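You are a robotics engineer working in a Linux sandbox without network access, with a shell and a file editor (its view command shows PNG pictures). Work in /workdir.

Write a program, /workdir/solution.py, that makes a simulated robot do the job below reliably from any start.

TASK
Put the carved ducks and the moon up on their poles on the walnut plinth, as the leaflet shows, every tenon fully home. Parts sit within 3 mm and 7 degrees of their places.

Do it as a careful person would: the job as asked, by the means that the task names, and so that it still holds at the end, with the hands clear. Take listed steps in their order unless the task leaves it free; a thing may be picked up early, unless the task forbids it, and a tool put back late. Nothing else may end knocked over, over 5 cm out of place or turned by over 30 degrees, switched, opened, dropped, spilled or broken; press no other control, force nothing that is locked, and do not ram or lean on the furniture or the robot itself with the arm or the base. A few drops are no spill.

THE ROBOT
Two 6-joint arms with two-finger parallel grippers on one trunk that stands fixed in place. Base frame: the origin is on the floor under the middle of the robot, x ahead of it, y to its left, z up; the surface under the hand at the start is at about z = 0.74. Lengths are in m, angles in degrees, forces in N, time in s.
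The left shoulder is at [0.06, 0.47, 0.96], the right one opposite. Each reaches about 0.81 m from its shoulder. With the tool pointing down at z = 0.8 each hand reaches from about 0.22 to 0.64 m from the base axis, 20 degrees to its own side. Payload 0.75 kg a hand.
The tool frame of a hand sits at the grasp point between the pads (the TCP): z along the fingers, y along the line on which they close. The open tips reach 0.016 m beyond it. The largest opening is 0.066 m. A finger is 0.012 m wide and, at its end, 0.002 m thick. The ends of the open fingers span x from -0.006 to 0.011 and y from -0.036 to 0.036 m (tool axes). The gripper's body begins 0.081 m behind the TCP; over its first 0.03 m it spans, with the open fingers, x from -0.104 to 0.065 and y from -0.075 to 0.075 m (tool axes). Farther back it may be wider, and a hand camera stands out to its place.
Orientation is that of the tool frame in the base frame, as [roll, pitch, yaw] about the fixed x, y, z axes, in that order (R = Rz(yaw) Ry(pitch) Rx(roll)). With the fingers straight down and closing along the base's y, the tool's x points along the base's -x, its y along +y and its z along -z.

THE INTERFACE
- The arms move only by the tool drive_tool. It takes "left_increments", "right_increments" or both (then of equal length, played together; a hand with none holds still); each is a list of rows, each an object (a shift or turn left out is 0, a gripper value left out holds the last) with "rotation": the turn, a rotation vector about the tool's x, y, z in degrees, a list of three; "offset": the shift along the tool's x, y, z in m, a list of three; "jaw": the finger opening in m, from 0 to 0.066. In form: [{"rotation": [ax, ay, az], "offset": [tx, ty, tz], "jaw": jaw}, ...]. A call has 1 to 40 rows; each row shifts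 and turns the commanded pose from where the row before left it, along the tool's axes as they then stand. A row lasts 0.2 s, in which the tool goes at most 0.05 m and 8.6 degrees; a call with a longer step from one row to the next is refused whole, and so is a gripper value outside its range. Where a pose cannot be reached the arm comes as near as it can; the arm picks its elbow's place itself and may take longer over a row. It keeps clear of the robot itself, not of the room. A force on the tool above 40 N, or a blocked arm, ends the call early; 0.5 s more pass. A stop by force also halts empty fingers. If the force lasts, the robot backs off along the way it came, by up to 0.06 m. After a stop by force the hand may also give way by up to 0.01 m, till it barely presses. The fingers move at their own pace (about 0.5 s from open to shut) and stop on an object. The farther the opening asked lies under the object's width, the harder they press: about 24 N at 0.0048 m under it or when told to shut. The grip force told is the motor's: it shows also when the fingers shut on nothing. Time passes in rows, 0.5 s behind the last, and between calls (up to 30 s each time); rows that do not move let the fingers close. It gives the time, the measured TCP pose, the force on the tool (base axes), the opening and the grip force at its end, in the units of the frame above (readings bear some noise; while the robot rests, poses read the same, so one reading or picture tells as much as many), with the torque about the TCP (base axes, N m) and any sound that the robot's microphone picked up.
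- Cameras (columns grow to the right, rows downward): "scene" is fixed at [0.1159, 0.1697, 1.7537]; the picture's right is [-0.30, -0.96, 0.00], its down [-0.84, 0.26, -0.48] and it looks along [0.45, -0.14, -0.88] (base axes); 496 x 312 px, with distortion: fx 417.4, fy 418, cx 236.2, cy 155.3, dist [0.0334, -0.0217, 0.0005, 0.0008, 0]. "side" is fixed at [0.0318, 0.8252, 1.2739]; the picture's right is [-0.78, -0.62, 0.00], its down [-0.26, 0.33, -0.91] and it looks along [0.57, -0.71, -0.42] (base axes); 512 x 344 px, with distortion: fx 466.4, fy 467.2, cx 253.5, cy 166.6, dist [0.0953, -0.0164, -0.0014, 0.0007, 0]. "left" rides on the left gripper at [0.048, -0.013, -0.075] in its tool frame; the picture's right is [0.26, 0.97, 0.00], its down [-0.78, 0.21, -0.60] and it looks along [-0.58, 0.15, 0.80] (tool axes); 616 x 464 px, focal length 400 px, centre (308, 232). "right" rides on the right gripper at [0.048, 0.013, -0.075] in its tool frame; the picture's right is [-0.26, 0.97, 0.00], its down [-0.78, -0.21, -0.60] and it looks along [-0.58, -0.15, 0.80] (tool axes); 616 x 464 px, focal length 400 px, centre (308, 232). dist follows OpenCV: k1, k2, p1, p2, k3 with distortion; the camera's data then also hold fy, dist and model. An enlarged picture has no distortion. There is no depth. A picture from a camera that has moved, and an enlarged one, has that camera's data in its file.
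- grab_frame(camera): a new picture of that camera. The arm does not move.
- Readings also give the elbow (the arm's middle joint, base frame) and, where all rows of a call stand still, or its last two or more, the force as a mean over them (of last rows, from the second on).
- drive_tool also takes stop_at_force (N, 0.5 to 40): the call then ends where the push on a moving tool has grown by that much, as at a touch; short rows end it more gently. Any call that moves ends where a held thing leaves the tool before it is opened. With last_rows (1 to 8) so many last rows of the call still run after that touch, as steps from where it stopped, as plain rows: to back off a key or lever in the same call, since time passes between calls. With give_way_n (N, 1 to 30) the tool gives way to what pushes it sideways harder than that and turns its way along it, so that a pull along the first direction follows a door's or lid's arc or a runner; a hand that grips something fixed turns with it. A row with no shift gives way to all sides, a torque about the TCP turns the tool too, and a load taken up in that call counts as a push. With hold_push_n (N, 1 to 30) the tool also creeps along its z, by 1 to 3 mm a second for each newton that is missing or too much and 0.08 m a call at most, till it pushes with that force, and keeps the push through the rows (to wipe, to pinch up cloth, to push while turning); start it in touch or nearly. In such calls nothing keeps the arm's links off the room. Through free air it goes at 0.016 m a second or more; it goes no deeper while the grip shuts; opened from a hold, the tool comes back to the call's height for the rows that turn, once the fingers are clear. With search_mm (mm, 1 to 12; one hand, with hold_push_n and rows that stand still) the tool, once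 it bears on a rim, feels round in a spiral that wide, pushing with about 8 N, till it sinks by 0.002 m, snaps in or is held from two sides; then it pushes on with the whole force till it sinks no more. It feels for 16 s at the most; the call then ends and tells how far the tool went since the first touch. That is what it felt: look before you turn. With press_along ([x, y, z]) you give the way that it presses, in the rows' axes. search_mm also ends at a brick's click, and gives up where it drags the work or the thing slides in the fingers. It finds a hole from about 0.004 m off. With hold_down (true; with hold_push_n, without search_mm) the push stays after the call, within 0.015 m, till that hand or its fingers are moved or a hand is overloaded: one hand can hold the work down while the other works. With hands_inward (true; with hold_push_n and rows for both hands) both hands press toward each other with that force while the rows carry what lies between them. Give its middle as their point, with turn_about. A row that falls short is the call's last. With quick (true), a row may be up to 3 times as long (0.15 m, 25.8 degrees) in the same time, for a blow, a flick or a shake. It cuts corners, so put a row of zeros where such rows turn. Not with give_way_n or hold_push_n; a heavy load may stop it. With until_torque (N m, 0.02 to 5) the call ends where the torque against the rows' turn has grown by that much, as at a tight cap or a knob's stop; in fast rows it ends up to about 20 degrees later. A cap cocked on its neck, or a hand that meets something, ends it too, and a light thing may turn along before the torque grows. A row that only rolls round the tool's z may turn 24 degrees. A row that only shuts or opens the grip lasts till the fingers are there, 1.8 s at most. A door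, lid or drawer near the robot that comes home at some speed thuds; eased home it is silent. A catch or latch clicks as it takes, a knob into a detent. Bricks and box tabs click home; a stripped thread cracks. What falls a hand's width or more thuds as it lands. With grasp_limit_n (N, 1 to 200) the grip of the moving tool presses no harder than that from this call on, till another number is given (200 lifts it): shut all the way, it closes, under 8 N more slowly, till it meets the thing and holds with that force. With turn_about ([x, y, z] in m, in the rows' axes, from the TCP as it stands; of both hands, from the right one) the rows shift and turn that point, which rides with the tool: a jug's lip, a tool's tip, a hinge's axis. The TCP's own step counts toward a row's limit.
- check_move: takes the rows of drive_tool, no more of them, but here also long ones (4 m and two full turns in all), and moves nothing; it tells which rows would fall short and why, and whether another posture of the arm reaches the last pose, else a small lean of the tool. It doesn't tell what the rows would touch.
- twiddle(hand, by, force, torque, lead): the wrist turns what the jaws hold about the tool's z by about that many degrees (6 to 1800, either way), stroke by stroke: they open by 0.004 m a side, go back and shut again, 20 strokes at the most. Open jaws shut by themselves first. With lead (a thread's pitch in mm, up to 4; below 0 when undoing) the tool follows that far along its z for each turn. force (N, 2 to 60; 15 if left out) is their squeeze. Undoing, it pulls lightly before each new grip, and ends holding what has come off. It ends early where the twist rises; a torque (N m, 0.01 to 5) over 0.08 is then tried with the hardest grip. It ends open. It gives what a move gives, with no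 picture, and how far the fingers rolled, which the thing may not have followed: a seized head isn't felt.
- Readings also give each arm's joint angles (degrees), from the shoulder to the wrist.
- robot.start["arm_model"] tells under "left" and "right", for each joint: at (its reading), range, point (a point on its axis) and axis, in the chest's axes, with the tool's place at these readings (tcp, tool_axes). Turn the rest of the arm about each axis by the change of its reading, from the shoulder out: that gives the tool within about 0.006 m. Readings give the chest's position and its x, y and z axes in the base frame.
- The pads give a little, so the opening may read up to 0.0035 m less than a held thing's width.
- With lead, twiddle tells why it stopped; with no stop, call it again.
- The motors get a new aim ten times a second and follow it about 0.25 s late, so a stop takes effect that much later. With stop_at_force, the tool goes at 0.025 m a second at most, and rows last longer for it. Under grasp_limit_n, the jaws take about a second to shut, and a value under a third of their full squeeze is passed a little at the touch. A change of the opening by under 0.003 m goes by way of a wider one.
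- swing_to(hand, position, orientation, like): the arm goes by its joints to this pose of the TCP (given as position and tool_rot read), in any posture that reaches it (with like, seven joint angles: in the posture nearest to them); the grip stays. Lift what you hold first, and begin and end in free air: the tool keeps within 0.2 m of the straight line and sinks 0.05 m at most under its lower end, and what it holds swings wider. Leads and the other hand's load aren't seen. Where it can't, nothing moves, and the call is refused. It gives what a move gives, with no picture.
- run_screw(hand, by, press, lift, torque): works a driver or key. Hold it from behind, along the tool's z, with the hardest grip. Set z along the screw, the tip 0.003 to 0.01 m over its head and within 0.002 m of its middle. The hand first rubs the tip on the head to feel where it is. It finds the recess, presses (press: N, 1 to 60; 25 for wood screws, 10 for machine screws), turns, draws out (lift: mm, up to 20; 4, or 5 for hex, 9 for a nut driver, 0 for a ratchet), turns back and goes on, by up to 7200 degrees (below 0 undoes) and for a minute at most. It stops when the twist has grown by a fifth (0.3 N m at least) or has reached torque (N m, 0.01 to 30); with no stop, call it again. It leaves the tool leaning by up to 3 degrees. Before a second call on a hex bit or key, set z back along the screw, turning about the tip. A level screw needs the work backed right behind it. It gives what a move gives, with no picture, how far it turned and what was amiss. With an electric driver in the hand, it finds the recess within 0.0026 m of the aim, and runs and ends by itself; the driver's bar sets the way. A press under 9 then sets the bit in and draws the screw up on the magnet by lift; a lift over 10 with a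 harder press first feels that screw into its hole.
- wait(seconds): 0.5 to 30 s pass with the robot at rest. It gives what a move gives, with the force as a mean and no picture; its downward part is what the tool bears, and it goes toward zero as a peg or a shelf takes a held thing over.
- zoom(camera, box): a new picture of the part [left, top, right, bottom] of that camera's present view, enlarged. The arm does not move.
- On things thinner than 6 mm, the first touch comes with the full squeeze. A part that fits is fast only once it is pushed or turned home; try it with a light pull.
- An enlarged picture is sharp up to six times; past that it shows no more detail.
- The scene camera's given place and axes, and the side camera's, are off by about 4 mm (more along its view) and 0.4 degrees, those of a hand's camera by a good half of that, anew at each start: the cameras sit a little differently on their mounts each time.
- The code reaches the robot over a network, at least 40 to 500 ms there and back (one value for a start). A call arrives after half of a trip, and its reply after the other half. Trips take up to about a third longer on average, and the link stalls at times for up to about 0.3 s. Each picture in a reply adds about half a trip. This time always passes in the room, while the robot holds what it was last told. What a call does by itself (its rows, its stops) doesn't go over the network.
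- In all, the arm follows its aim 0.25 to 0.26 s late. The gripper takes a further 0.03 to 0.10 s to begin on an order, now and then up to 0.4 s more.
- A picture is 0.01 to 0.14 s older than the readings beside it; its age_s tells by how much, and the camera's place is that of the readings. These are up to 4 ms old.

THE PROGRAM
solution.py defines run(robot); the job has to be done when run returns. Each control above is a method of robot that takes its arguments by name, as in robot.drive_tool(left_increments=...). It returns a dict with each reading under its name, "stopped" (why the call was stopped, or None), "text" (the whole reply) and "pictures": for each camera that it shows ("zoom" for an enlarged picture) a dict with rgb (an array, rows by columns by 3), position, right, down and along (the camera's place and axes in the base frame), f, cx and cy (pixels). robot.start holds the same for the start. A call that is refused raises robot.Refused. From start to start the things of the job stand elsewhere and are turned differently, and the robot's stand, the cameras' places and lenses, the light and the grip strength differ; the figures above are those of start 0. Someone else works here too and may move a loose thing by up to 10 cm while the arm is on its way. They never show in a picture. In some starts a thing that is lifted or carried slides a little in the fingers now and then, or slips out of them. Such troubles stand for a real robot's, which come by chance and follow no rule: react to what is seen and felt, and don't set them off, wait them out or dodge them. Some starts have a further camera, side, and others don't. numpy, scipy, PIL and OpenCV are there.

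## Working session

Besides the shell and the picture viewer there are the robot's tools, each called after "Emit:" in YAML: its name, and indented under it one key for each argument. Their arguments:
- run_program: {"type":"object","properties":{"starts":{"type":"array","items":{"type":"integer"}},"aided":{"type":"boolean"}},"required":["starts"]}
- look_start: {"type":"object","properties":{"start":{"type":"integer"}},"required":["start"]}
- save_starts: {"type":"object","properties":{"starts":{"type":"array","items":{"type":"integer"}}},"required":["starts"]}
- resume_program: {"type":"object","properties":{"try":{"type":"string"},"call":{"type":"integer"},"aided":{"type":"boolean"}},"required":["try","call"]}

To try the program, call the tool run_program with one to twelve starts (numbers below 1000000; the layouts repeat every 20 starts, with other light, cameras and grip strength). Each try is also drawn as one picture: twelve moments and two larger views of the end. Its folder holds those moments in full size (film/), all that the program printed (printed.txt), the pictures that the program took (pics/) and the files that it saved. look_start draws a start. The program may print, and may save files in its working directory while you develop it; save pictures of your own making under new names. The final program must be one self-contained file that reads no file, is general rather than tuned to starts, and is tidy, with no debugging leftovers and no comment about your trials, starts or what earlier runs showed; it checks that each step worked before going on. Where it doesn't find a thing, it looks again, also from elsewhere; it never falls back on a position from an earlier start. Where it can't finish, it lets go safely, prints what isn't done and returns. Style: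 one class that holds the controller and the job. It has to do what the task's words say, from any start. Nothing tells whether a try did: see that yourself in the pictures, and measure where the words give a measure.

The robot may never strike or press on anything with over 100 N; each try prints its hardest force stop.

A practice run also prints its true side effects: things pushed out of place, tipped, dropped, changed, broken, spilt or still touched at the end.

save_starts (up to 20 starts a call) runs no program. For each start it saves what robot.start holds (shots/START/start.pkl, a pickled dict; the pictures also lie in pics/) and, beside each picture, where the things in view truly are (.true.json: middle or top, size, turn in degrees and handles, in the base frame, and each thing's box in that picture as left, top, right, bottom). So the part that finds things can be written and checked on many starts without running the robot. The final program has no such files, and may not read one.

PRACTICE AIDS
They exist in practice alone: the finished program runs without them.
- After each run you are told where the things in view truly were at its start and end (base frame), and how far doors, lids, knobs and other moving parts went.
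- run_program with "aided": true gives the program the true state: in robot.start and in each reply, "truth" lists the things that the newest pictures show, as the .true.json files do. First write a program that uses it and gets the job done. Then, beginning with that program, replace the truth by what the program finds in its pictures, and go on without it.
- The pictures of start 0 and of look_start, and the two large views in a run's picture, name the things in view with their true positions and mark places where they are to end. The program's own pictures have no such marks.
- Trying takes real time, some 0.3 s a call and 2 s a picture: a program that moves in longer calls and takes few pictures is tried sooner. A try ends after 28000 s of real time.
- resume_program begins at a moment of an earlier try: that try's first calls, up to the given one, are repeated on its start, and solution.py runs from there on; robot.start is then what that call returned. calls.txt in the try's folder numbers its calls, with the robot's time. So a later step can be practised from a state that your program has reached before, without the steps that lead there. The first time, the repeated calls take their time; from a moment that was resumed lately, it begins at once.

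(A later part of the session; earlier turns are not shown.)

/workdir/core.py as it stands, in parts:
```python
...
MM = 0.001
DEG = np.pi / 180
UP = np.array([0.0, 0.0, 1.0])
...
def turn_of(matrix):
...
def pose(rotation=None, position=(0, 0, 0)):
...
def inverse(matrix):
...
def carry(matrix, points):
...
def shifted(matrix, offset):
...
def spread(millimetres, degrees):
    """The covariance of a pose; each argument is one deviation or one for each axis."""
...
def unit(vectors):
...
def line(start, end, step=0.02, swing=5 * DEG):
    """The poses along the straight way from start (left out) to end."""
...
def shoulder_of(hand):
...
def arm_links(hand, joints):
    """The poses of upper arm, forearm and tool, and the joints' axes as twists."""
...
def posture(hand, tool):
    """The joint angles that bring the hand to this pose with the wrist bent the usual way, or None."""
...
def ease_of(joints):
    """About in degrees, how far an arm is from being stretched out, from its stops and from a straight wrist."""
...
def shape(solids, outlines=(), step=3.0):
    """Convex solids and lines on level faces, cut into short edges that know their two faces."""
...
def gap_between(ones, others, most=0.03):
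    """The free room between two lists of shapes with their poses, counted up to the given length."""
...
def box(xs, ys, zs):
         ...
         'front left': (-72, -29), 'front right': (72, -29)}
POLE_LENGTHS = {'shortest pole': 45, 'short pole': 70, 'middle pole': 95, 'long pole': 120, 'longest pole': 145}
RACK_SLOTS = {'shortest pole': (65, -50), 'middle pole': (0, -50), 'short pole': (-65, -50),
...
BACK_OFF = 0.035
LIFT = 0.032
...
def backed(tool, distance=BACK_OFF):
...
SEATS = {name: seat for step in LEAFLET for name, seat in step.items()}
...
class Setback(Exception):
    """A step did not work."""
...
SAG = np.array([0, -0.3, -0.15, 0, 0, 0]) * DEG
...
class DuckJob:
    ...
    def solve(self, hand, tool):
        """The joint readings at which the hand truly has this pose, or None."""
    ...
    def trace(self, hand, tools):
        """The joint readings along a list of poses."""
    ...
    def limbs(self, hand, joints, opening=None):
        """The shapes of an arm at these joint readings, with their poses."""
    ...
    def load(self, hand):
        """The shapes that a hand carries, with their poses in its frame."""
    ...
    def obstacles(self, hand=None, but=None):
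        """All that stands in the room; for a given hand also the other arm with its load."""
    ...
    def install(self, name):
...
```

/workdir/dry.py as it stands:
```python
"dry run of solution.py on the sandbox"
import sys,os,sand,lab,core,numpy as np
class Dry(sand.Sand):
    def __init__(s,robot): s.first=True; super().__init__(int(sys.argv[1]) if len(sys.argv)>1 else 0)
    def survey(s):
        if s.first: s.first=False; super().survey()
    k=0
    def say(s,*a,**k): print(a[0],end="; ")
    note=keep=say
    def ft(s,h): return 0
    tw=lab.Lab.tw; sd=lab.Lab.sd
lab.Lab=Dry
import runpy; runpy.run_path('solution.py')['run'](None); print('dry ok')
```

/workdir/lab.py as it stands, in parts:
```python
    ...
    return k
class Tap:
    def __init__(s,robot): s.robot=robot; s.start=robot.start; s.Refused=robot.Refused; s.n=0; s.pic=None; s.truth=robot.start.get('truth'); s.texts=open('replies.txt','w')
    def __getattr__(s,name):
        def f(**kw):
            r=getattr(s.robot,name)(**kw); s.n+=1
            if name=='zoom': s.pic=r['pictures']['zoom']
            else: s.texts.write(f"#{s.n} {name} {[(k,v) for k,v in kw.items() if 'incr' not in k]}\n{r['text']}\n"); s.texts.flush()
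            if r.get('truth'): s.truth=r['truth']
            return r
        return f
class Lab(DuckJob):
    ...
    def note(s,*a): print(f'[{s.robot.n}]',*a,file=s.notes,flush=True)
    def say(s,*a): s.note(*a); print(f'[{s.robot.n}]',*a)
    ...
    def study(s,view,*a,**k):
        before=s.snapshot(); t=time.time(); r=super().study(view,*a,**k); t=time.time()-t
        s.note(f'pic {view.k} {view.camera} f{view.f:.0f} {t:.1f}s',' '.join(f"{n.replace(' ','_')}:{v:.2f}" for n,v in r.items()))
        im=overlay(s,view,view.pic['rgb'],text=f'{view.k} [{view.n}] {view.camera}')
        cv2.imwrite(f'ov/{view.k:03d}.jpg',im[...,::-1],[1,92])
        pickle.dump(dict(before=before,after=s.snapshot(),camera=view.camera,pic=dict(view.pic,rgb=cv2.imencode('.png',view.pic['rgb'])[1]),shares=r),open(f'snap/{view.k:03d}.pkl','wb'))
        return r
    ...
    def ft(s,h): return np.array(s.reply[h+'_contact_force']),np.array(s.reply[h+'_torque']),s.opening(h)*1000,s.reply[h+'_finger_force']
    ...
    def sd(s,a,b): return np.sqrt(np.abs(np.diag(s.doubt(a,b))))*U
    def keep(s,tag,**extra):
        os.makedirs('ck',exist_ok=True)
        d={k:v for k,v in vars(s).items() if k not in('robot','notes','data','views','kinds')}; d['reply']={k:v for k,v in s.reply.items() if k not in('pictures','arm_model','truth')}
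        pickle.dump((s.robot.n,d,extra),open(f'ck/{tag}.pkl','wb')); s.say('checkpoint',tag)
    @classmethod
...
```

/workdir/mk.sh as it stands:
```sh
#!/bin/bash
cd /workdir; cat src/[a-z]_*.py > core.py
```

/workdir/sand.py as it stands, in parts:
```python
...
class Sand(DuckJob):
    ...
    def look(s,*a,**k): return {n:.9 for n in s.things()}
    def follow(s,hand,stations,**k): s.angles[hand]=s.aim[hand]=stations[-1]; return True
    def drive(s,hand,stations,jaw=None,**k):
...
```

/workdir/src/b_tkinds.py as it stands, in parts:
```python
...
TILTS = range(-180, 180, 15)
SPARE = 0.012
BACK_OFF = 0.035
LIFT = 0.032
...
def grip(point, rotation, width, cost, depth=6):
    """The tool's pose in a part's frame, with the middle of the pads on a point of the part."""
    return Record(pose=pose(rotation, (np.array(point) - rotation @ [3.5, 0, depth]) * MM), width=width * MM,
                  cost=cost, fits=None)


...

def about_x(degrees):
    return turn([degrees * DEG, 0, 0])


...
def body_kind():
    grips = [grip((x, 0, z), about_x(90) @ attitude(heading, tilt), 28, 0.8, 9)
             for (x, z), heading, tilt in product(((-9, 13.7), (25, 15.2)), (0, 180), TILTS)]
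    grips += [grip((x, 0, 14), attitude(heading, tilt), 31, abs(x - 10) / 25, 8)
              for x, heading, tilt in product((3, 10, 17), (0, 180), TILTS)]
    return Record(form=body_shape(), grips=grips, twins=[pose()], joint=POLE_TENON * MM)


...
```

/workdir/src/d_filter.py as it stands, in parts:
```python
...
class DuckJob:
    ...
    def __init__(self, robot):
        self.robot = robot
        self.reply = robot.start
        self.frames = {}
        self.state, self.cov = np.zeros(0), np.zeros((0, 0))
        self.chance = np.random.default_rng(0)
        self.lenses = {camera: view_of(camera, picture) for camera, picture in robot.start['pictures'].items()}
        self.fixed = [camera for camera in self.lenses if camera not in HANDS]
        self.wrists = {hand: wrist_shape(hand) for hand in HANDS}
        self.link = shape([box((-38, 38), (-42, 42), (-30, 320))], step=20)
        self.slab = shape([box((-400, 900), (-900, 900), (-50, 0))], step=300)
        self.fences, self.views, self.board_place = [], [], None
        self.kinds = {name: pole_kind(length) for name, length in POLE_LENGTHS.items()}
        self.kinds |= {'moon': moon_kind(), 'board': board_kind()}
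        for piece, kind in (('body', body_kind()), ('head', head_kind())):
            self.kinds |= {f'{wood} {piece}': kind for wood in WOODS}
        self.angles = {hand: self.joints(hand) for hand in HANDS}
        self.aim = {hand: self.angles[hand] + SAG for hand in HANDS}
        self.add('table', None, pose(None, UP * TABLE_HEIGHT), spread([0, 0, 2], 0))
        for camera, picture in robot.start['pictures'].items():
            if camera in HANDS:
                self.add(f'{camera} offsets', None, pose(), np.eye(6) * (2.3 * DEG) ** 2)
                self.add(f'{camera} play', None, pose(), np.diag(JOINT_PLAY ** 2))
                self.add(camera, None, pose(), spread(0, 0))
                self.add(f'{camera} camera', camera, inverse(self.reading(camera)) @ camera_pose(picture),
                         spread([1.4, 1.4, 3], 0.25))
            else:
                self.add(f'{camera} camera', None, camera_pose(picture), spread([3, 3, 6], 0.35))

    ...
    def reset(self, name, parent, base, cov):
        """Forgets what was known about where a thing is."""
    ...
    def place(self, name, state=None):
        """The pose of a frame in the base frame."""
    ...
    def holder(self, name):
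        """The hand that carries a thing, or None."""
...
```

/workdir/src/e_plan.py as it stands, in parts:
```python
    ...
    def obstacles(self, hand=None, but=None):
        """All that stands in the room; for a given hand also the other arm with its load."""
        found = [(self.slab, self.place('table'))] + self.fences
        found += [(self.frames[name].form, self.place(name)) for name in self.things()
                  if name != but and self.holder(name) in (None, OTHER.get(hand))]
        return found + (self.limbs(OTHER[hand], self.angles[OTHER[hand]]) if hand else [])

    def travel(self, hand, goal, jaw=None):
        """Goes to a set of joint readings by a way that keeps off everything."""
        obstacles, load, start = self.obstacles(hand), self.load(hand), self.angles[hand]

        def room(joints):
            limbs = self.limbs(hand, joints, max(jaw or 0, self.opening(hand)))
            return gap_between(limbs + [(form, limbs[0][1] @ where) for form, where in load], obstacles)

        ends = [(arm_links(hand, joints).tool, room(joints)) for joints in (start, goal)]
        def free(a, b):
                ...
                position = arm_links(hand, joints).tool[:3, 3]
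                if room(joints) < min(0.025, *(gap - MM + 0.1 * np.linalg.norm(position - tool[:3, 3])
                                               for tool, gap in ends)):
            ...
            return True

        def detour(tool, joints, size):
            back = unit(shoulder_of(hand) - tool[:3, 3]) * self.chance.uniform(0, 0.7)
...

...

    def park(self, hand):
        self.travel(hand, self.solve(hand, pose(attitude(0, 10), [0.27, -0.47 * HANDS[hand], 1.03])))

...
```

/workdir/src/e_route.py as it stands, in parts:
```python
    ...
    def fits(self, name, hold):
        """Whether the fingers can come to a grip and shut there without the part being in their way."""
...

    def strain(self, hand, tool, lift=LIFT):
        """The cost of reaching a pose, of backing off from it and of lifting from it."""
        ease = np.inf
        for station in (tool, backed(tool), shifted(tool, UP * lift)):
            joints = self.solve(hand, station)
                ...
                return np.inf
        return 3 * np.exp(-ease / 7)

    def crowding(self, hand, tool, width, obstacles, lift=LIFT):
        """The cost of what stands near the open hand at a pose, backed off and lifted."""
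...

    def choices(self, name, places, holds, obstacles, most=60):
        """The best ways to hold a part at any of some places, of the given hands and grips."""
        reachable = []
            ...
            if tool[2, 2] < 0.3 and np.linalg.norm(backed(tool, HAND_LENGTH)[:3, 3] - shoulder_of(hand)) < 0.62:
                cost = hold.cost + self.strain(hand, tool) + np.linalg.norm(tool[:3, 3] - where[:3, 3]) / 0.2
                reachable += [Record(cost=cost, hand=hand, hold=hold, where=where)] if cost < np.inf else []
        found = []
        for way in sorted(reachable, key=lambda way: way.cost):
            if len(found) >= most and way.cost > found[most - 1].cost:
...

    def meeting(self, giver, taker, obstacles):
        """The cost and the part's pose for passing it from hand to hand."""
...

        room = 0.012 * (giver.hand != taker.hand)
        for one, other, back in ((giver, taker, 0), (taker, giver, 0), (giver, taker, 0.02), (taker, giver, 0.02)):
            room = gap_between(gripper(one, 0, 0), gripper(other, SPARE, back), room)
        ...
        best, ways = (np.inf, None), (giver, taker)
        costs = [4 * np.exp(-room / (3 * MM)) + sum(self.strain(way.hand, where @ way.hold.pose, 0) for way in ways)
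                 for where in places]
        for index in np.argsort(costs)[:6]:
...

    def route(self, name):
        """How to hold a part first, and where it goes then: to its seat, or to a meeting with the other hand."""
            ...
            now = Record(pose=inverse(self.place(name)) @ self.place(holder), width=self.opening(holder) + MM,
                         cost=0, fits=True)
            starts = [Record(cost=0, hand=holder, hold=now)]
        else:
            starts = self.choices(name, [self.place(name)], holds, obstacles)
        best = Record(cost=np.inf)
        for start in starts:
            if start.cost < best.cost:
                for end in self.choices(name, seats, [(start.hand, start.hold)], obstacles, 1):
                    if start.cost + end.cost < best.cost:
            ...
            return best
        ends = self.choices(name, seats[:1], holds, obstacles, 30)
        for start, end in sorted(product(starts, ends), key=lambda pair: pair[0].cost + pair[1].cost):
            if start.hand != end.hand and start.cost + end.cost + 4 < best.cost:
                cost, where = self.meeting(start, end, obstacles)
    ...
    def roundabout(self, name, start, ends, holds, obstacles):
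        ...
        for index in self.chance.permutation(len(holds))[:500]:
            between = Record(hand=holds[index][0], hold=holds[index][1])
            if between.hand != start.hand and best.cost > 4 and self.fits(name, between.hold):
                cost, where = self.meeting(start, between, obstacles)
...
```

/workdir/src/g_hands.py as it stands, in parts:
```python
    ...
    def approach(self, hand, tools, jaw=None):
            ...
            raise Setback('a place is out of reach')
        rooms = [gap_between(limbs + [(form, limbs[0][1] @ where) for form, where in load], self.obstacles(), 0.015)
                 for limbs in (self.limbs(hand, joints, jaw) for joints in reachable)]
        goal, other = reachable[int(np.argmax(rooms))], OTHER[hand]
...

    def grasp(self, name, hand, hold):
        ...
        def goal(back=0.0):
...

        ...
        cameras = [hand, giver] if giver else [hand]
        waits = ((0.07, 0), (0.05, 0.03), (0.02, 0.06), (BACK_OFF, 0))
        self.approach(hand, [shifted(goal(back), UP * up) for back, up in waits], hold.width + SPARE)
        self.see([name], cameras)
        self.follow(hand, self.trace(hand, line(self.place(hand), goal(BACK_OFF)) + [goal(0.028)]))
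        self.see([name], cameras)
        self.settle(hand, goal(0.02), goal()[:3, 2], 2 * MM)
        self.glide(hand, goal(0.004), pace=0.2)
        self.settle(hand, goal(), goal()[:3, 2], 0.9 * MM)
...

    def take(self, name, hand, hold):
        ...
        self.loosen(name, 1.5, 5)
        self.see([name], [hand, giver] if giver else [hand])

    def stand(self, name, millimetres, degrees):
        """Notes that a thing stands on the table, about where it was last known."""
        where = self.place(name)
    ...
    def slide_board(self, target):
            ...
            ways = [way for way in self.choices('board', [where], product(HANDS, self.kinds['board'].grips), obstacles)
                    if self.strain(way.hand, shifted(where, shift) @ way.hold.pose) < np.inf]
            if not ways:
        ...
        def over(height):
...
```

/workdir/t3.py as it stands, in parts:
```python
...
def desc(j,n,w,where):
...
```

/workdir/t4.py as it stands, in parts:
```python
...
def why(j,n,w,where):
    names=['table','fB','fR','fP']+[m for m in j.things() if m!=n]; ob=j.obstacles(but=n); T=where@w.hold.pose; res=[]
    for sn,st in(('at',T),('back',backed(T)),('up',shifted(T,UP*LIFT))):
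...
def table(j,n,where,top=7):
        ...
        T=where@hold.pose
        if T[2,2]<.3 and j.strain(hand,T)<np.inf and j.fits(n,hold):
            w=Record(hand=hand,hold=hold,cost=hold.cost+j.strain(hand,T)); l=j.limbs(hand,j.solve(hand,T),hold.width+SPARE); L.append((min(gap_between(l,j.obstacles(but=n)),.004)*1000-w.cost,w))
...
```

```bash
cd /workdir && python3 - <<'E'
s=open('src/b_tkinds.py').read()
s=s.replace("                  cost=cost, fits=None)","                  point=point, cost=cost, fits=None)")
s=s.replace("28, 0.8, 9)","28, 0.8, 10)").replace("((-9, 13.7), (25, 15.2))","((-10, 13.7), (26, 15.4))")
open('src/b_tkinds.py','w').write(s)
s=open('src/e_route.py').read()
s=s.replace("obstacles, most=60):","obstacles, most=10):").replace('of the given hands and grips."""','so many for each hand and point of it."""')
a=s.index("        found = []\n        for way in sorted(reachable"); b=s.index("    def meeting")
s=s[:a]+'''        found = {}
        for way in sorted(reachable, key=lambda way: way.cost):
            rivals = found.setdefault((way.hand, way.hold.point), [])
            if (len(rivals) < most or way.cost < rivals[-1].cost - 0.2) and self.fits(name, way.hold):
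                way.cost += self.crowding(way.hand, way.where @ way.hold.pose, way.hold.width, obstacles)
                rivals[:] = cheapest(rivals + [way])[:most]
        return cheapest(sum(found.values(), []))

'''+s[b:]
s=s.replace("for way in sorted(reachable, key=lambda way: way.cost):","for way in cheapest(reachable):")
s=s.replace("reachable += [Record(cost=cost, hand=hand, hold=hold, where=where)] if cost < np.inf else []","reachable.append(Record(cost=cost, hand=hand, hold=hold, where=where))")
s=s.replace("cost=0, fits=True","point=None, cost=0, fits=True").replace("holds, obstacles, 30)","holds, obstacles)")
s=s.replace("        room = 0.012 * (giver.hand != taker.hand)\n","""        pads = [carry(way.hold.pose, PAD) for way in (giver, taker)]
        if giver.hand == taker.hand or np.linalg.norm(pads[0] - pads[1]) < 0.011:
            return np.inf, None
        room = 0.012
""").replace("if start.hand != end.hand and start.cost","if start.cost")
s=s.replace("if between.hand != start.hand and best.cost > 4","if between.hand != start.hand and best.cost > 4")
open('src/e_route.py','w').write(s)
s=open('src/b_tkinds.py').read()
s=s.replace("SPARE = 0.012\n","PAD = np.array([0.0035, 0, 0.009])\nSPARE = 0.012\n").replace("def about_x","def cheapest(ways):\n    return sorted((way for way in ways if way.cost < np.inf), key=lambda way: way.cost)\n\n\ndef about_x")
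open('src/b_tkinds.py','w').write(s)
E
./mk.sh; time python3 t3.py 0 | grep -v pole; (python3 t3.py 1 2 3 4 5 6 7 8 9 > tmp/p1.txt & python3 t3.py 10 11 12 13 14 15 16 17 18 19 > tmp/p2.txt; wait); cat tmp/p1.txt tmp/p2.txt
```

```text
pale body      1.8s  7.0 | r c1.0 hd -90 t 15 camU y[-0. -1.  0.] p[ 3. 15.] e25 | l c2.3 hd -10 t 90 camU y[-0. -0. -1.] p[27. 15.] e24 air 0.7
moon           0.3s  1.3 | l c0.7 hd -90 t 45 camD y[0. 1. 0.] p[-1. 24.] e23 | l c0.7 hd -85 t 45 camD y[0. 1. 0.] p[-1. 24.] e30
walnut body    1.5s  7.6 | r c1.2 hd  90 t 15 camU y[0. 1. 0.] p[10. 15.] e12 | l c2.9 hd -40 t 90 camD y[0. 0. 1.] p[-12.  14.] e17 air 0.5
black body     1.1s  7.1 | r c0.8 hd -90 t 30 camU y[-0. -1.  0.] p[10. 15.] e23 | l c2.3 hd -10 t 90 camU y[-0. -0. -1.] p[27. 15.] e36 air 1.1
cherry body    1.0s  7.2 | r c0.7 hd  90 t 15 camU y[0. 1. 0.] p[10. 15.] e38 | l c2.4 hd -10 t 90 camD y[-0. -0. -1.] p[-11.  14.] e20 air 1.1
pale head      2.3s  6.6 | r c0.8 hd -50 t 20 camU y[-0.  -1.  -0.2] p[-2. 41.] e41 | l c1.5 hd -18 t 75 camU y[-0.9  0.4  0. ] p[-2. 12.] e19 air 1.3
cherry head    2.3s  5.3 | r c0.8 hd 130 t 20 camU y[ 0.   1.  -0.2] p[-0. 41.] e48 | l c0.5 hd  27 t 90 camD y[-0.9 -0.4  0. ] p[-3. 18.] e28 air 1.0
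walnut head    3.4s  6.0 | r c1.0 hd 130 t 20 camD y[-0.  -1.   0.2] p[-0. 41.] e44 | l c1.3 hd  28 t 75 camU y[0.9 0.4 0. ] p[-2. 12.] e50 air 0.8
black head     1.7s  5.4 | r c0.8 hd   0 t 13 camD y[-0.  -1.  -0.2] p[-1. 41.] e41 | l c0.6 hd -18 t 90 camU y[-0.9  0.4  0. ] p[-3. 18.] e28 air 1.0
0 [7.4 1.3 0.7 7.  1.3 7.6 0.5 0.7 7.1 7.2 6.6 5.3 6.  5.4]
1 [1.8 1.6 0.7 7.  1.5 7.4 0.5 0.8 7.2 7.7 6.8 5.3 6.  5.5]
2 [1.4 1.5 0.8 7.  1.6 7.5 0.5 0.8 7.1 7.4 6.6 5.3 6.  5.4]
3 [1.  1.3 0.7 7.  1.6 7.4 0.5 1.  7.2 7.5 6.8 5.1 6.  5.5]
4 [5.6 1.5 0.7 7.1 1.4 8.2 0.5 0.7 7.1 7.1 6.6 5.3 6.  5.4]
5 [1.4 1.2 0.7 7.  1.3 7.5 0.5 0.8 7.1 7.4 6.7 5.3 6.  5.5]
6 [1.8 1.5 0.8 7.  1.7 7.4 0.5 0.8 7.2 7.7 6.8 5.3 6.  5.5]
7 [ 1.   1.2  0.8  7.2 99.   7.7  0.5  1.1  7.2  7.3  6.7  5.1  6.   5.5]
8 [1.4 1.5 0.7 7.  1.5 7.4 0.5 0.8 7.2 7.7 6.8 5.3 6.  5.5]
9 [0.9 1.5 0.9 7.1 2.8 7.4 0.5 1.1 7.2 7.4 6.6 5.1 6.  5.5]
10 [1.2 1.5 0.7 7.  1.5 7.4 0.5 0.9 7.2 7.6 6.8 5.1 6.  5.6]
11 [1.  1.2 0.7 7.  1.5 7.4 0.5 0.9 7.2 7.6 6.7 5.1 6.  5.6]
12 [ 1.8  1.3  0.8  7.  99.   7.4  0.5  0.8  7.2  7.7  6.8  5.3  6.   5.5]
13 [ 1.4  1.2  1.   7.  99.   7.9  0.5  0.6  7.1  7.2  6.5  5.3  6.   5.4]
14 [1.  1.5 0.7 7.  1.4 7.4 0.5 0.9 7.2 7.5 6.8 5.1 6.  5.5]
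15 [1.1 1.  0.7 7.  1.6 7.4 0.5 0.9 7.2 7.6 6.8 5.1 6.  5.6]
16 [1.8 1.6 0.7 7.  1.6 7.4 0.5 0.8 7.2 7.7 6.8 5.3 6.  5.5]
17 [ 1.   1.3  0.8  7.1 99.   7.4  0.5  1.1  7.3  7.6  6.8  5.1  6.   5.5]
18 [1.1 1.1 0.7 7.  1.5 7.4 0.5 0.8 7.1 7.7 6.7 5.4 6.  5.5]
19 [0.9 1.5 0.8 7.1 3.3 7.4 0.6 1.2 7.1 7.4 6.4 5.1 6.  5.5]
real	0m28.176s
user	0m27.838s
sys	0m0.196s
```

```bash
cd /workdir && python3 - <<'E'
from t4 import *
for st in (7,12,13,19):
    j=Sand(st); print(st,j.tw('rack',pose())[[0,1,5]],j.tw('plinth',pose())[[0,1,5]],j.place('moon')[:3,3]*1000)
    for n in list(LEAFLET[0])+['pale body']: j.reset(n,*SEATS[n],spread(0,0))
    table(j,'moon',j.place('moon'),3); table(j,'moon',j.place('longest pole')@SEATS['moon'][1],1)
E
```

```text
Traceback (most recent call last):
  File "<stdin>", line 3, in <module>
AttributeError: 'Sand' object has no attribute 'tw'
```

```bash
cd /workdir && python3 - <<'E'
from t4 import *
for st in (7,12,13,19):
    j=Sand(st); print(st,[(j.place(n)[:2,3]*1000).round() for n in('rack','plinth','moon')],[round(turn_of(j.place(n))[2]/DEG) for n in('rack','plinth')])
    for n in list(LEAFLET[0])+['pale body']: j.reset(n,*SEATS[n],spread(0,0))
    table(j,'moon',j.place('moon'),3); table(j,'moon',j.place('longest pole')@SEATS['moon'][1],1)
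E
```

```text
7 [array([560., 419.]), array([550., 131.]), array([609., 353.])] [-91, -99]
moon 28
   l c0.3 hd -91 t 15 camD y[0. 1. 0.] p[-0. 24.] e32 
   l c0.3 hd -91 t 15 camU y[-0. -1.  0.] p[-0. 24.] e32 
   l c0.3 hd -91 t 30 camD y[0. 1. 0.] p[-0. 24.] e29 
moon 12
   l c0.7 hd -99 t 60 camU y[-0. -1.  0.] p[-1. 24.] e17 
12 [array([572., 416.]), array([550., 130.]), array([617., 346.])] [-95, -90]
moon 25
   l c0.3 hd -95 t 15 camD y[0. 1. 0.] p[-0. 24.] e26 
   l c0.3 hd -95 t 15 camU y[-0. -1.  0.] p[-0. 24.] e26 
   l c0.3 hd  85 t  0 camD y[-0. -1.  0.] p[ 0. 24.] e25 
moon 20
   l c0.3 hd -90 t 60 camU y[-0. -1.  0.] p[-1. 24.] e33 
13 [array([560., 410.]), array([530., 127.]), array([610., 345.])] [-90, -83]
moon 24
   l c0.3 hd -90 t 15 camU y[-0. -1.  0.] p[-0. 24.] e31 
   l c0.3 hd -90 t 15 camD y[0. 1. 0.] p[-0. 24.] e31 
   l c0.3 hd -90 t 30 camD y[0. 1. 0.] p[-0. 24.] e30 
moon 24
   l c0.2 hd -83 t 60 camD y[0. 1. 0.] p[-1. 24.] e44 
19 [array([577., 414.]), array([526., 133.]), array([622., 345.])] [-94, -98]
moon 20
   l c0.4 hd -94 t 15 camD y[0. 1. 0.] p[-0. 24.] e23 
   l c0.4 hd -94 t 15 camU y[-0. -1.  0.] p[-0. 24.] e23 
   l c0.4 hd -94 t 30 camD y[0. 1. 0.] p[-0. 24.] e20 
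moon 22
   l c0.3 hd -98 t 60 camU y[-0. -1.  0.] p[-1. 24.] e32 
```

```bash
cd /workdir && sed -i 's/starts = self.choices(name, \[self.place(name)\], holds, obstacles)/starts = self.choices(name, [self.place(name)], holds, obstacles, 45)/' src/e_route.py && ./mk.sh && (python3 t3.py 0 7 13 > tmp/p1.txt & python3 t3.py 4 12 19 > tmp/p2.txt; wait); cat tmp/p1.txt tmp/p2.txt
python3 - <<'E'
s=open('/workdir/lab.py').read()
s+='''    def route(s,n):
        t=time.time(); r=super().route(n); w=r.start; T=(s.place(n)@w.hold.pose)
        s.note('route',n,f'{time.time()-t:.1f}s cost {r.cost:.1f}',w.hand,w.hold.point,T[:3,2],*(('->',r.taker.hand,r.taker.hold.point) if r.taker else ())); return r
    def grasp(s,n,h,g):
        s.note('grasp',n,h); s.G=g
        super().grasp(n,h,g); s.note('shut',s.tw(h,s.place(n)@g.pose),*s.ft(h))
    def take(s,n,h,g):
        super().take(n,h,g); s.note('in hand',s.tw(n,s.place(h)@inverse(g.pose)),s.sd(n,h),*s.ft(h)[2:])
    def mount(s,n,twin):
        s.cur=(n,twin); s.note('mount',n); s.keep('m_'+n.replace(' ','_'),False)
        try: super().mount(n,twin)
        finally: s.cur=None
        s.note('seated',s.tw(n,s.place(SEATS[n][0])@SEATS[n][1]))
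    def rel(s,tag):
        if getattr(s,'cur',None) and s.holder(s.cur[0]):
            n,tw=s.cur; s.note('  ',tag,s.tw(s.place(n)@inverse(tw),s.place(SEATS[n][0])@SEATS[n][1]),*((s.sd(n,SEATS[n][0]),) if tag=='see' else s.ft(s.holder(n))[:1]))
    def see(s,*a,**k): super().see(*a,**k); s.rel('see')
    def glide(s,*a,**k): r=super().glide(*a,**k); s.rel('glide'); return r
    def settle(s,*a,**k): r=super().settle(*a,**k); s.rel('settle'); return r
    def recall(s,n): s.note('RECALL',n); r=super().recall(n); s.note('recall',n,r); return r
def start_no(robot):
    for st in range(200):
        f=f'/workdir/shots/{st}/start.pkl'
        if os.path.exists(f) and np.allclose(pickle.load(open(f,'rb'))['pictures']['scene']['position'],robot.start['pictures']['scene']['position']): return st
'''
s=s.replace("def keep(s,tag,**extra):","def keep(s,tag,loud=True,**extra):").replace("s.say('checkpoint',tag)","(s.say if loud else s.note)('checkpoint',tag)")
s=s.replace("""' '.join(f"{n.replace(' ','_')}:{v:.2f}" for n,v in r.items()))""","""' '.join(f"{short(n)}:{v*100:.0f}" for n,v in r.items()))""")
s=s.replace("class Tap:","def short(n): return n.replace(' pole','P').replace(' body','B').replace(' head','H')\nclass Tap:")
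open('/workdir/lab.py','w').write(s)
E
cat > solution.py <<'E'
import sys; sys.path.insert(0,'/workdir')
from lab import *
V=[['middle pole','pale body','pale head'],['long pole','walnut body','walnut head'],['longest pole','moon','short pole','black body'],['shortest pole','cherry body','cherry head']]
def run(robot):
    st=start_no(robot) if robot else int(sys.argv[1]); t0=time.time(); j=Lab(robot); j.survey(); j.keep('survey',False)
    for n in V[st%4]:
        try: j.install(n)
        except Setback as e: j.say('SETBACK',e); break
        j.say('done',n,round(j.reply['time_s']),round(time.time()-t0)); j.keep(n.replace(' ','_'),False)
E
for i in 0 1 2 3; do python3 dry.py $i 2>&1 | tail -3; done
```

```text
0 [2.1 1.3 0.7 7.  1.3 7.6 0.5 0.7 7.1 7.2 6.3 5.3 5.9 5.4]
7 [1.  1.2 0.8 7.2 4.1 7.7 0.5 1.1 7.2 7.3 2.7 5.1 5.9 5.5]
13 [1.4 1.2 1.  7.  2.  7.9 0.5 0.6 7.1 7.2 6.3 5.3 5.9 5.4]
4 [1.9 1.5 0.7 7.1 1.4 8.2 0.5 0.7 7.1 7.1 6.3 5.3 5.9 5.4]
12 [1.4 1.3 0.8 7.  1.9 7.4 0.5 0.8 7.2 7.7 6.5 5.3 5.9 5.5]
19 [0.9 1.5 0.8 7.1 1.9 7.4 0.6 1.2 7.1 7.4 2.6 5.1 5.9 5.5]
survey; SETBACK; dry ok
survey; SETBACK; dry ok
survey; SETBACK; dry ok
survey; SETBACK; dry ok
```

```bash
cd /workdir && python3 - <<'E'
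s=open('sand.py').read()
s=s.replace("def follow(s,hand,stations,**k): s.angles[hand]=s.aim[hand]=stations[-1]; return True","def follow(s,hand,stations,**k): s.angles[hand]=stations[-1]; s.aim[hand]=stations[-1]+SAG; return s.drive(hand,stations,**k)")
open('sand.py','w').write(s)
s=open('dry.py').read().replace('print(a[0],end="; ")','print(*a[:2],end="; ")'); open('dry.py','w').write(s)
E
for i in 0 1 2 3; do python3 dry.py $i 2>&1 | tail -3; done
```

```text
survey False; done middle pole; middle_pole False; SETBACK no free way was found for the left arm; dry ok
survey False; done long pole; long_pole False; SETBACK no free way was found for the left arm; dry ok
survey False; done longest pole; longest_pole False; SETBACK the moon cannot be passed on; dry ok
survey False; done shortest pole; shortest_pole False; done cherry body; cherry_body False; done cherry head; cherry_head False; dry ok
```

```bash
cd /workdir && cat > t7.py <<'E'
from t4 import *
import traceback
V=[['middle pole','pale body','pale head'],['long pole','walnut body','walnut head'],['longest pole','moon','short pole','black body'],['shortest pole','cherry body','cherry head']]
class S2(Sand):
    def route(s,n):
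        r=super().route(n); print('route',n,round(r.cost,1),desc(s,n,r.start,s.place(n)),r.taker and r.taker.hand); return r
    def travel(s,h,goal,jaw=None):
        try: return super().travel(h,goal,jaw)
        except Setback:
            ob=s.obstacles(h)
            for q in (s.angles[h],goal): print((q/DEG).round(),arm_links(h,q).tool[:3,3],[[round(gap_between([l],[o])*1000) for l in s.limbs(h,q,jaw)] for o in ob if gap_between(s.limbs(h,q,jaw),[o])<.015])
            raise
for st in sys.argv[1:]:
    j=S2(int(st))
    try:
        for n in V[int(st)%4]: j.install(n)
    except Setback: print(''.join(traceback.format_exc().splitlines(True)[-14::3]))
E
python3 t7.py 0 1 2 | cut -c1-170
```

```text
route middle pole 2.1 l c0.7 hd  90 t 60 camD y[-0. -1.  0.] p[-1. 84.] e25 None
route middle pole 1.4 l c0.0 hd  90 t 60 camD y[-0. -1.  0.] p[-1. 85.] e22 None
route pale body 6.7 r c0.5 hd  90 t  0 camD y[-0. -1.  0.] p[10. 15.] e44 left
route pale body 6.2 r c0.0 hd  78 t  0 camD y[-0. -1. -0.] p[10. 15.] e49 left
route pale body 1.8 l c0.0 hd-132 t 73 camD y[0. 0. 1.] p[29. 15.] e26 None
[  38.   46.   76.   73.   84. -141.] [0.33 0.01 0.9 ] [[13, 30, 30, 30]]
[ 28.  51.  75. 123.  53. 133.] [0.58 0.04 0.93] []
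    return self.mount(name, inverse(self.place(SEATS[name][0]) @ SEATS[name][1]) @ way.where)
    self.approach(hand, [over(LIFT + up) for up in (0.01, 0)])
    self.travel(hand, goal, jaw)
    try: return super().travel(h,goal,jaw)
    raise Setback(f'no free way was found for the {hand} arm')

route long pole 0.7 l c0.4 hd -85 t 30 camD y[0. 1. 0.] p[ 1. 42.] e31 None
route long pole 0.3 l c0.0 hd -85 t 30 camD y[-0.  1. -0.] p[ 1. 42.] e32 None
route walnut body 7.4 r c1.2 hd  90 t 15 camU y[0. 1. 0.] p[10. 15.] e12 left
route walnut body 6.2 r c0.0 hd  90 t 15 camU y[ 0.  1. -0.] p[10. 15.] e18 left
route walnut body 2.0 l c0.0 hd -36 t 68 camU y[0. 0. 1.] p[-12.  14.] e29 None
[  78.   23.  116. -114.   43.    1.] [0.29 0.   0.91] []
[  9.  29. 114. 138.  61. 114.] [0.58 0.27 0.95] []
    return self.mount(name, inverse(self.place(SEATS[name][0]) @ SEATS[name][1]) @ way.where)
    self.approach(hand, [over(LIFT + up) for up in (0.01, 0)])
    self.travel(hand, goal, jaw)
    try: return super().travel(h,goal,jaw)
    raise Setback(f'no free way was found for the {hand} arm')

route longest pole 1.6 l c0.9 hd  -1 t 30 camD y[-1.  0.  0.] p[  0. 103.] e18 None
route longest pole 0.6 l c0.0 hd  -1 t 30 camD y[-1.  0.  0.] p[ -0. 103.] e23 None
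Traceback (most recent call last):
  File "/workdir/t7.py", line 6, in route
    return self.roundabout(name, starts[0], ends, holds, obstacles)
```

```bash
cd /workdir && python3 - <<'E'
s=open('src/e_plan.py').read()
a=s.index("        def detour"); b=s.index("    def park")
s=s[:a]+'''        def onward(joints, toward):
            tool, size = arm_links(hand, joints).tool, self.chance.uniform(0.04, 0.18)
            if self.chance.random() < 0.3:
                return joints + (toward - joints) * self.chance.uniform(0.3, 1) * [self.chance.random(), 0, 0, 1, 1, 1]
            inward, back = self.chance.uniform(0, 0.8, 2)
            way = UP + inward * unit(shoulder_of(hand) - tool[:3, 3]) - back * tool[:3, 2] + self.chance.normal(0, 0.2, 3)
            found = posture(hand, shifted(tool, size * way))
            if found is None or ease_of(found) < 0 or np.abs(found - joints).max() > 60 * DEG:
                return joints + size * np.array([0, -2 - 2 * inward, 3 * inward, 0, 0, 0])
            return found

        def search():
            trees = [[start]], [[goal]]
            for attempt in range(300):
                mine, theirs = trees[attempt % 2], trees[1 - attempt % 2]
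                chain = mine[self.chance.integers(len(mine))]
                node = onward(chain[-1], theirs[0][0])
                if len(chain) < 5 and ease_of(node) > -2 and free(chain[-1], node):
                    mine.append(chain + [node])
                    other = min(theirs, key=lambda chain: np.abs(chain[-1] - node)[1:3].sum())
                    if free(node, other[-1]):
                        return (mine[-1] + other[::-1])[::1 - 2 * (attempt % 2)]
            raise Setback(f'no free way was found for the {hand} arm')

        way = [start, goal] if free(start, goal) else search()
        for index in range(len(way) - 2, 0, -1) if len(way) > 3 else ():
            if free(way[index - 1], way[index + 1]):
                del way[index]
        if not self.follow(hand, way[1:] + [goal], jaw=jaw):
            raise Setback(f'the {hand} arm was stopped on its way')

'''+s[b:]
s=s.replace("found = [(self.slab, self.place('table'))] + self.fences","found = [(self.slab, self.place('table')), (self.trunk, pose())] + self.fences")
open('src/e_plan.py','w').write(s)
s=open('src/d_filter.py').read()
s=s.replace("        self.fences, self.views","        self.trunk = shape([box((-150, 130), (-280, 280), (700, 1700)), box((-50, 130), (-560, 560), (700, 980))], step=200)\n        self.fences, self.views")
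open('src/d_filter.py','w').write(s)

s=open('src/e_route.py').read()
s=s.replace('''    def strain(self, hand, tool, lift=LIFT):
        """The cost of reaching a pose, of backing off from it and of lifting from it."""
        ease = np.inf
        for station in (tool, backed(tool), shifted(tool, UP * lift)):''','''    def strain(self, hand, tool, like, lift=LIFT):
        """The cost of reaching a pose from a posture, of backing off from it and of lifting from it."""
        ease = np.inf
        for station in (shifted(tool, UP * lift), backed(tool), tool):''')
s=s.replace("        return 3 * np.exp(-ease / 7)\n","        return 3 * np.exp(-ease / 7) + 0.15 * np.abs(joints - like).max()\n")
s=s.replace("def choices(self, name, places, holds, obstacles, most=10):","def choices(self, name, places, holds, obstacles, most=10, like=None):")
s=s.replace('''                cost = hold.cost + self.strain(hand, tool) + np.linalg.norm(tool[:3, 3] - where[:3, 3]) / 0.2
''','''                cost = (hold.cost + self.strain(hand, tool, self.angles[hand] if like is None else like)
                        + np.linalg.norm(tool[:3, 3] - where[:3, 3]) / 0.2)
''')
s=s.replace("                way.cost += self.crowding(","                way.joints = self.solve(way.hand, way.where @ way.hold.pose)\n                way.cost += self.crowding(")
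s=s.replace('''        costs = [4 * np.exp(-room / (3 * MM)) + sum(self.strain(way.hand, where @ way.hold.pose, 0) for way in ways)
                 for where in places]''','''        costs = [sum(self.strain(way.hand, where @ way.hold.pose, way.joints, 0) for way in ways)
                 + 4 * np.exp(-room / (3 * MM)) for where in places]''')
s=s.replace("starts = [Record(cost=0, hand=holder, hold=now)]","starts = [Record(cost=0, hand=holder, hold=now, joints=self.angles[holder])]")
s=s.replace("[(start.hand, start.hold)], obstacles, 1):","[(start.hand, start.hold)], obstacles, 1, start.joints):")
s=s.replace("between = Record(hand=holds[index][0], hold=holds[index][1])","between = Record(hand=holds[index][0], hold=holds[index][1], joints=self.angles[holds[index][0]])")
open('src/e_route.py','w').write(s)

s=open('src/g_hands.py').read()
s=s.replace("self.strain(way.hand, shifted(where, shift) @ way.hold.pose) < np.inf","self.strain(way.hand, shifted(where, shift) @ way.hold.pose, way.joints) < np.inf")
s=s.replace("        self.see([name], [hand, giver] if giver else [hand])\n","        self.see([name], [hand, giver] if giver else [hand])\n        if giver:\n            self.park(giver)\n")
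open('src/g_hands.py','w').write(s)
for f in('t4.py',):
    s=open(f).read().replace("j.strain(hand,T)","j.strain(hand,T,j.angles[hand])").replace("['table','fB'","['table','trunk','fB'"); open(f,'w').write(s)
for f in('t7.py','solution.py'):
    s=open(f).read().replace("['longest pole','moon','short pole','black body']","['long pole','longest pole','moon','short pole','black body']"); open(f,'w').write(s)
E
./mk.sh; (python3 t7.py 0 1 > tmp/p1.txt & python3 t7.py 2 3 > tmp/p2.txt; wait); cat tmp/p1.txt tmp/p2.txt | cut -c1-150 | grep -v "c0.0"
```

```text
route middle pole 2.5 l c1.0 hd -90 t 60 camD y[0. 1. 0.] p[ 1. 84.] e35 None
[ 33.  31.  90.  49.  26. -66.] [ 0.52 -0.1   0.89] []
[ 53.  21. 125. -85.  34. -53.] [ 0.4  -0.21  0.83] []
    self.approach(hand, [shifted(goal(back), UP * up) for back, up in waits], hold.width + SPARE)
    self.travel(hand, goal, jaw)
    try: return super().travel(h,goal,jaw)
    way = [start, goal] if free(start, goal) else search()
    raise Setback(f'no free way was found for the {hand} arm')

route long pole 0.9 l c0.5 hd -85 t 30 camD y[0. 1. 0.] p[ 1. 42.] e31 None
[-10.  16.  86.  15.  73. -74.] [0.51 0.5  0.98] []
[ -17.   50.   52.   29.   86. -106.] [0.61 0.53 0.88] []
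    self.approach(hand, [shifted(goal(back), UP * up) for back, up in waits], hold.width + SPARE)
    self.travel(hand, goal, jaw)
    try: return super().travel(h,goal,jaw)
    way = [start, goal] if free(start, goal) else search()
    raise Setback(f'no free way was found for the {hand} arm')

route long pole 1.2 l c0.8 hd -91 t 30 camD y[0. 1. 0.] p[ 1. 42.] e21 None
[ -7.  17.  85.  14.  73. -71.] [0.52 0.48 0.98] []
[ -14.   56.   39.   29.   93. -105.] [0.62 0.51 0.88] []
    self.approach(hand, [shifted(goal(back), UP * up) for back, up in waits], hold.width + SPARE)
    self.travel(hand, goal, jaw)
    try: return super().travel(h,goal,jaw)
    way = [start, goal] if free(start, goal) else search()
    raise Setback(f'no free way was found for the {hand} arm')

route shortest pole 0.7 l c0.4 hd  84 t 15 camD y[-0. -1.  0.] p[-0. 22.] e46 None
route cherry body 8.4 r c1.1 hd  90 t 15 camU y[0. 1. 0.] p[10. 15.] e38 left
route cherry head 7.2 r c1.4 hd  77 t 46 camU y[0.  1.  0.2] p[ 0. 41.] e24 left
```

```bash
cd /workdir && python3 - <<'E'
s=open('t7.py').read()
s=s.replace("            raise\n","            for u in np.linspace(0,1,7): q=s.angles[h]+(goal-s.angles[h])*u; print([(i,[round(gap_between([l],[o])*1000) for l in s.limbs(h,q,jaw)]) for i,o in enumerate(ob) if gap_between(s.limbs(h,q,jaw),[o])<.026])\n            raise\n")
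open('t7.py','w').write(s)
E
python3 t7.py 1 | cut -c1-150 | head -12
```

```text
route long pole 0.9 l c0.5 hd -85 t 30 camD y[0. 1. 0.] p[ 1. 42.] e31 None
[-10.  16.  86.  15.  73. -74.] [0.51 0.5  0.98] []
[ -17.   50.   52.   29.   86. -106.] [0.61 0.53 0.88] []
[]
[]
[]
[(11, [25, 30, 30, 30])]
[(11, [15, 30, 30, 30])]
[(11, [13, 30, 30, 30])]
[(11, [16, 30, 30, 30])]
    self.approach(hand, [shifted(goal(back), UP * up) for back, up in waits], hold.width + SPARE)
    self.travel(hand, goal, jaw)
```

```bash
cd /workdir && python3 - <<'E'
s=open('src/e_plan.py').read()
s=s.replace("*(gap - MM + 0.1 * np.linalg.norm(position - tool[:3, 3])","*(min(gap - MM, 0.6 * gap) + 0.08 * np.linalg.norm(position - tool[:3, 3])")
s=s.replace("def travel(self, hand, goal, jaw=None):","def travel(self, hand, goal, jaw=None, pace=1.0):").replace("way[1:] + [goal], jaw=jaw)","way[1:] + [goal], jaw=jaw, pace=pace)")
open('src/e_plan.py','w').write(s)
s=open('src/g_hands.py').read()
s=s.replace("waits = ((0.07, 0), (0.05, 0.03), (0.02, 0.06), (BACK_OFF, 0))","waits = ((0.06, 0), (0.05, 0.03), (0.09, 0), (0.03, 0.07), (0.08, 0.05), (0.05, 0.11), (BACK_OFF, 0))")
s=s.replace("self.obstacles(), 0.015)\n                 for limbs","self.obstacles(), 0.02)\n                 for limbs")
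s=s.replace('''        self.follow(hand, self.trace(hand, line(self.place(hand), goal(BACK_OFF)) + [goal(0.028)]))
        self.see([name], cameras)
        self.settle(hand, goal(0.02), goal()[:3, 2], 2 * MM)
''','''        self.travel(hand, *self.trace(hand, [goal(BACK_OFF)]), pace=0.3)
        self.see([name], cameras)
        self.settle(hand, goal(0.025), goal()[:3, 2], 2 * MM)
''')
s=s.replace("[over(LIFT + up) for up in (0.01, 0)]","[over(LIFT + up) for up in (0.01, 0.02, 0)]")
open('src/g_hands.py','w').write(s)
s=open('t7.py').read().replace("goal,jaw=None):","goal,jaw=None,pace=1):"); open('t7.py','w').write(s)
E
./mk.sh; (python3 t7.py 0 1 4 5 > tmp/p1.txt & python3 t7.py 2 3 6 7 > tmp/p2.txt; wait); cat tmp/p1.txt tmp/p2.txt | cut -c1-150 | grep -v "c0.0"
```

```text
route middle pole 2.5 l c1.0 hd -90 t 60 camD y[0. 1. 0.] p[ 1. 84.] e35 None
route pale body 7.6 r c0.7 hd  90 t  0 camD y[-0. -1.  0.] p[10. 15.] e44 left
route pale head 6.4 r c1.0 hd -90 t 15 camU y[-0. -1.  0.] p[-2. 41.] e50 left
route long pole 0.9 l c0.5 hd -85 t 30 camD y[0. 1. 0.] p[ 1. 42.] e31 None
route walnut body 8.5 r c1.6 hd  90 t 15 camU y[0. 1. 0.] p[10. 15.] e12 left
route walnut head 6.6 r c1.0 hd 180 t 13 camD y[-0.  -1.   0.2] p[-1. 41.] e33 left
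route middle pole 2.2 l c1.0 hd -85 t 60 camD y[0. 1. 0.] p[ 1. 84.] e35 None
route pale body 7.6 r c0.7 hd  90 t  0 camD y[-0. -1.  0.] p[10. 15.] e44 left
route pale head 6.4 r c1.0 hd -90 t 15 camU y[-0. -1.  0.] p[-2. 41.] e50 left
route long pole 0.9 l c0.5 hd -90 t 30 camD y[0. 1. 0.] p[ 1. 42.] e27 None
route walnut body 8.6 r c1.6 hd  90 t 15 camU y[0. 1. 0.] p[10. 15.] e12 left
route walnut head 6.8 r c1.0 hd 180 t 13 camD y[-0.  -1.   0.2] p[-1. 41.] e33 left
route long pole 1.2 l c0.8 hd -91 t 30 camD y[0. 1. 0.] p[ 1. 42.] e21 None
route longest pole 1.5 l c0.6 hd -91 t 30 camD y[0. 1. 0.] p[ 1. 72.] e27 None
route moon 1.9 l c0.9 hd -91 t 30 camU y[-0. -1.  0.] p[-0. 24.] e23 None
route short pole 1.1 l c0.4 hd -91 t 30 camU y[-0. -1.  0.] p[ 0. 26.] e51 None
[-13.  37.  87.  31.  68.  61.] [0.52 0.48 0.83] []
[  51.   46.   65.  -30.   55. -112.] [0.5  0.05 0.85] []
[]
[(9, [-1, -2, 16, 30])]
[(8, [2, 30, 30, 30]), (9, [-6, -10, -2, 30])]
[(5, [19, 30, 30, 30]), (8, [19, 28, 30, 30]), (10, [15, 15, 4, 30])]
[(5, [24, 30, 30, 30]), (10, [-6, -8, -10, 30]), (11, [30, 30, 2, 30]), (12, [30, 30, 4, 30])]
[(11, [3, -3, 2, 30]), (12, [30, 12, -7, 30])]
[]
    self.approach(hand, [over(LIFT + up) for up in (0.01, 0.02, 0)])
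    self.travel(hand, goal, jaw)
    try: return super().travel(h,goal,jaw)
    way = [start, goal] if free(start, goal) else search()
    raise Setback(f'no free way was found for the {hand} arm')

route shortest pole 0.7 l c0.4 hd  84 t 15 camD y[-0. -1.  0.] p[-0. 22.] e46 None
route cherry body 8.4 r c1.1 hd  90 t 15 camU y[0. 1. 0.] p[10. 15.] e38 left
route cherry head 7.2 r c1.4 hd  77 t 46 camU y[0.  1.  0.2] p[ 0. 41.] e24 left
route long pole 1.0 l c0.6 hd -90 t 30 camD y[0. 1. 0.] p[ 1. 42.] e21 None
route longest pole 1.5 l c0.6 hd -90 t 30 camD y[0. 1. 0.] p[ 1. 72.] e27 None
route moon 2.3 l c1.3 hd -90 t 45 camD y[0. 1. 0.] p[-1. 24.] e17 None
route short pole 1.1 l c0.4 hd -90 t 30 camD y[0. 1. 0.] p[ 1. 26.] e45 None
route black body 8.3 r c1.2 hd -90 t 30 camU y[-0. -1.  0.] p[10. 15.] e23 left
route shortest pole 0.9 l c0.5 hd  89 t 15 camU y[0. 1. 0.] p[-0. 34.] e49 None
route cherry body 8.5 r c1.1 hd  90 t  0 camD y[-0. -1.  0.] p[17. 15.] e26 left
route cherry head 7.0 r c1.0 hd 180 t 13 camD y[-0.  -1.   0.2] p[-1. 41.] e46 left
```

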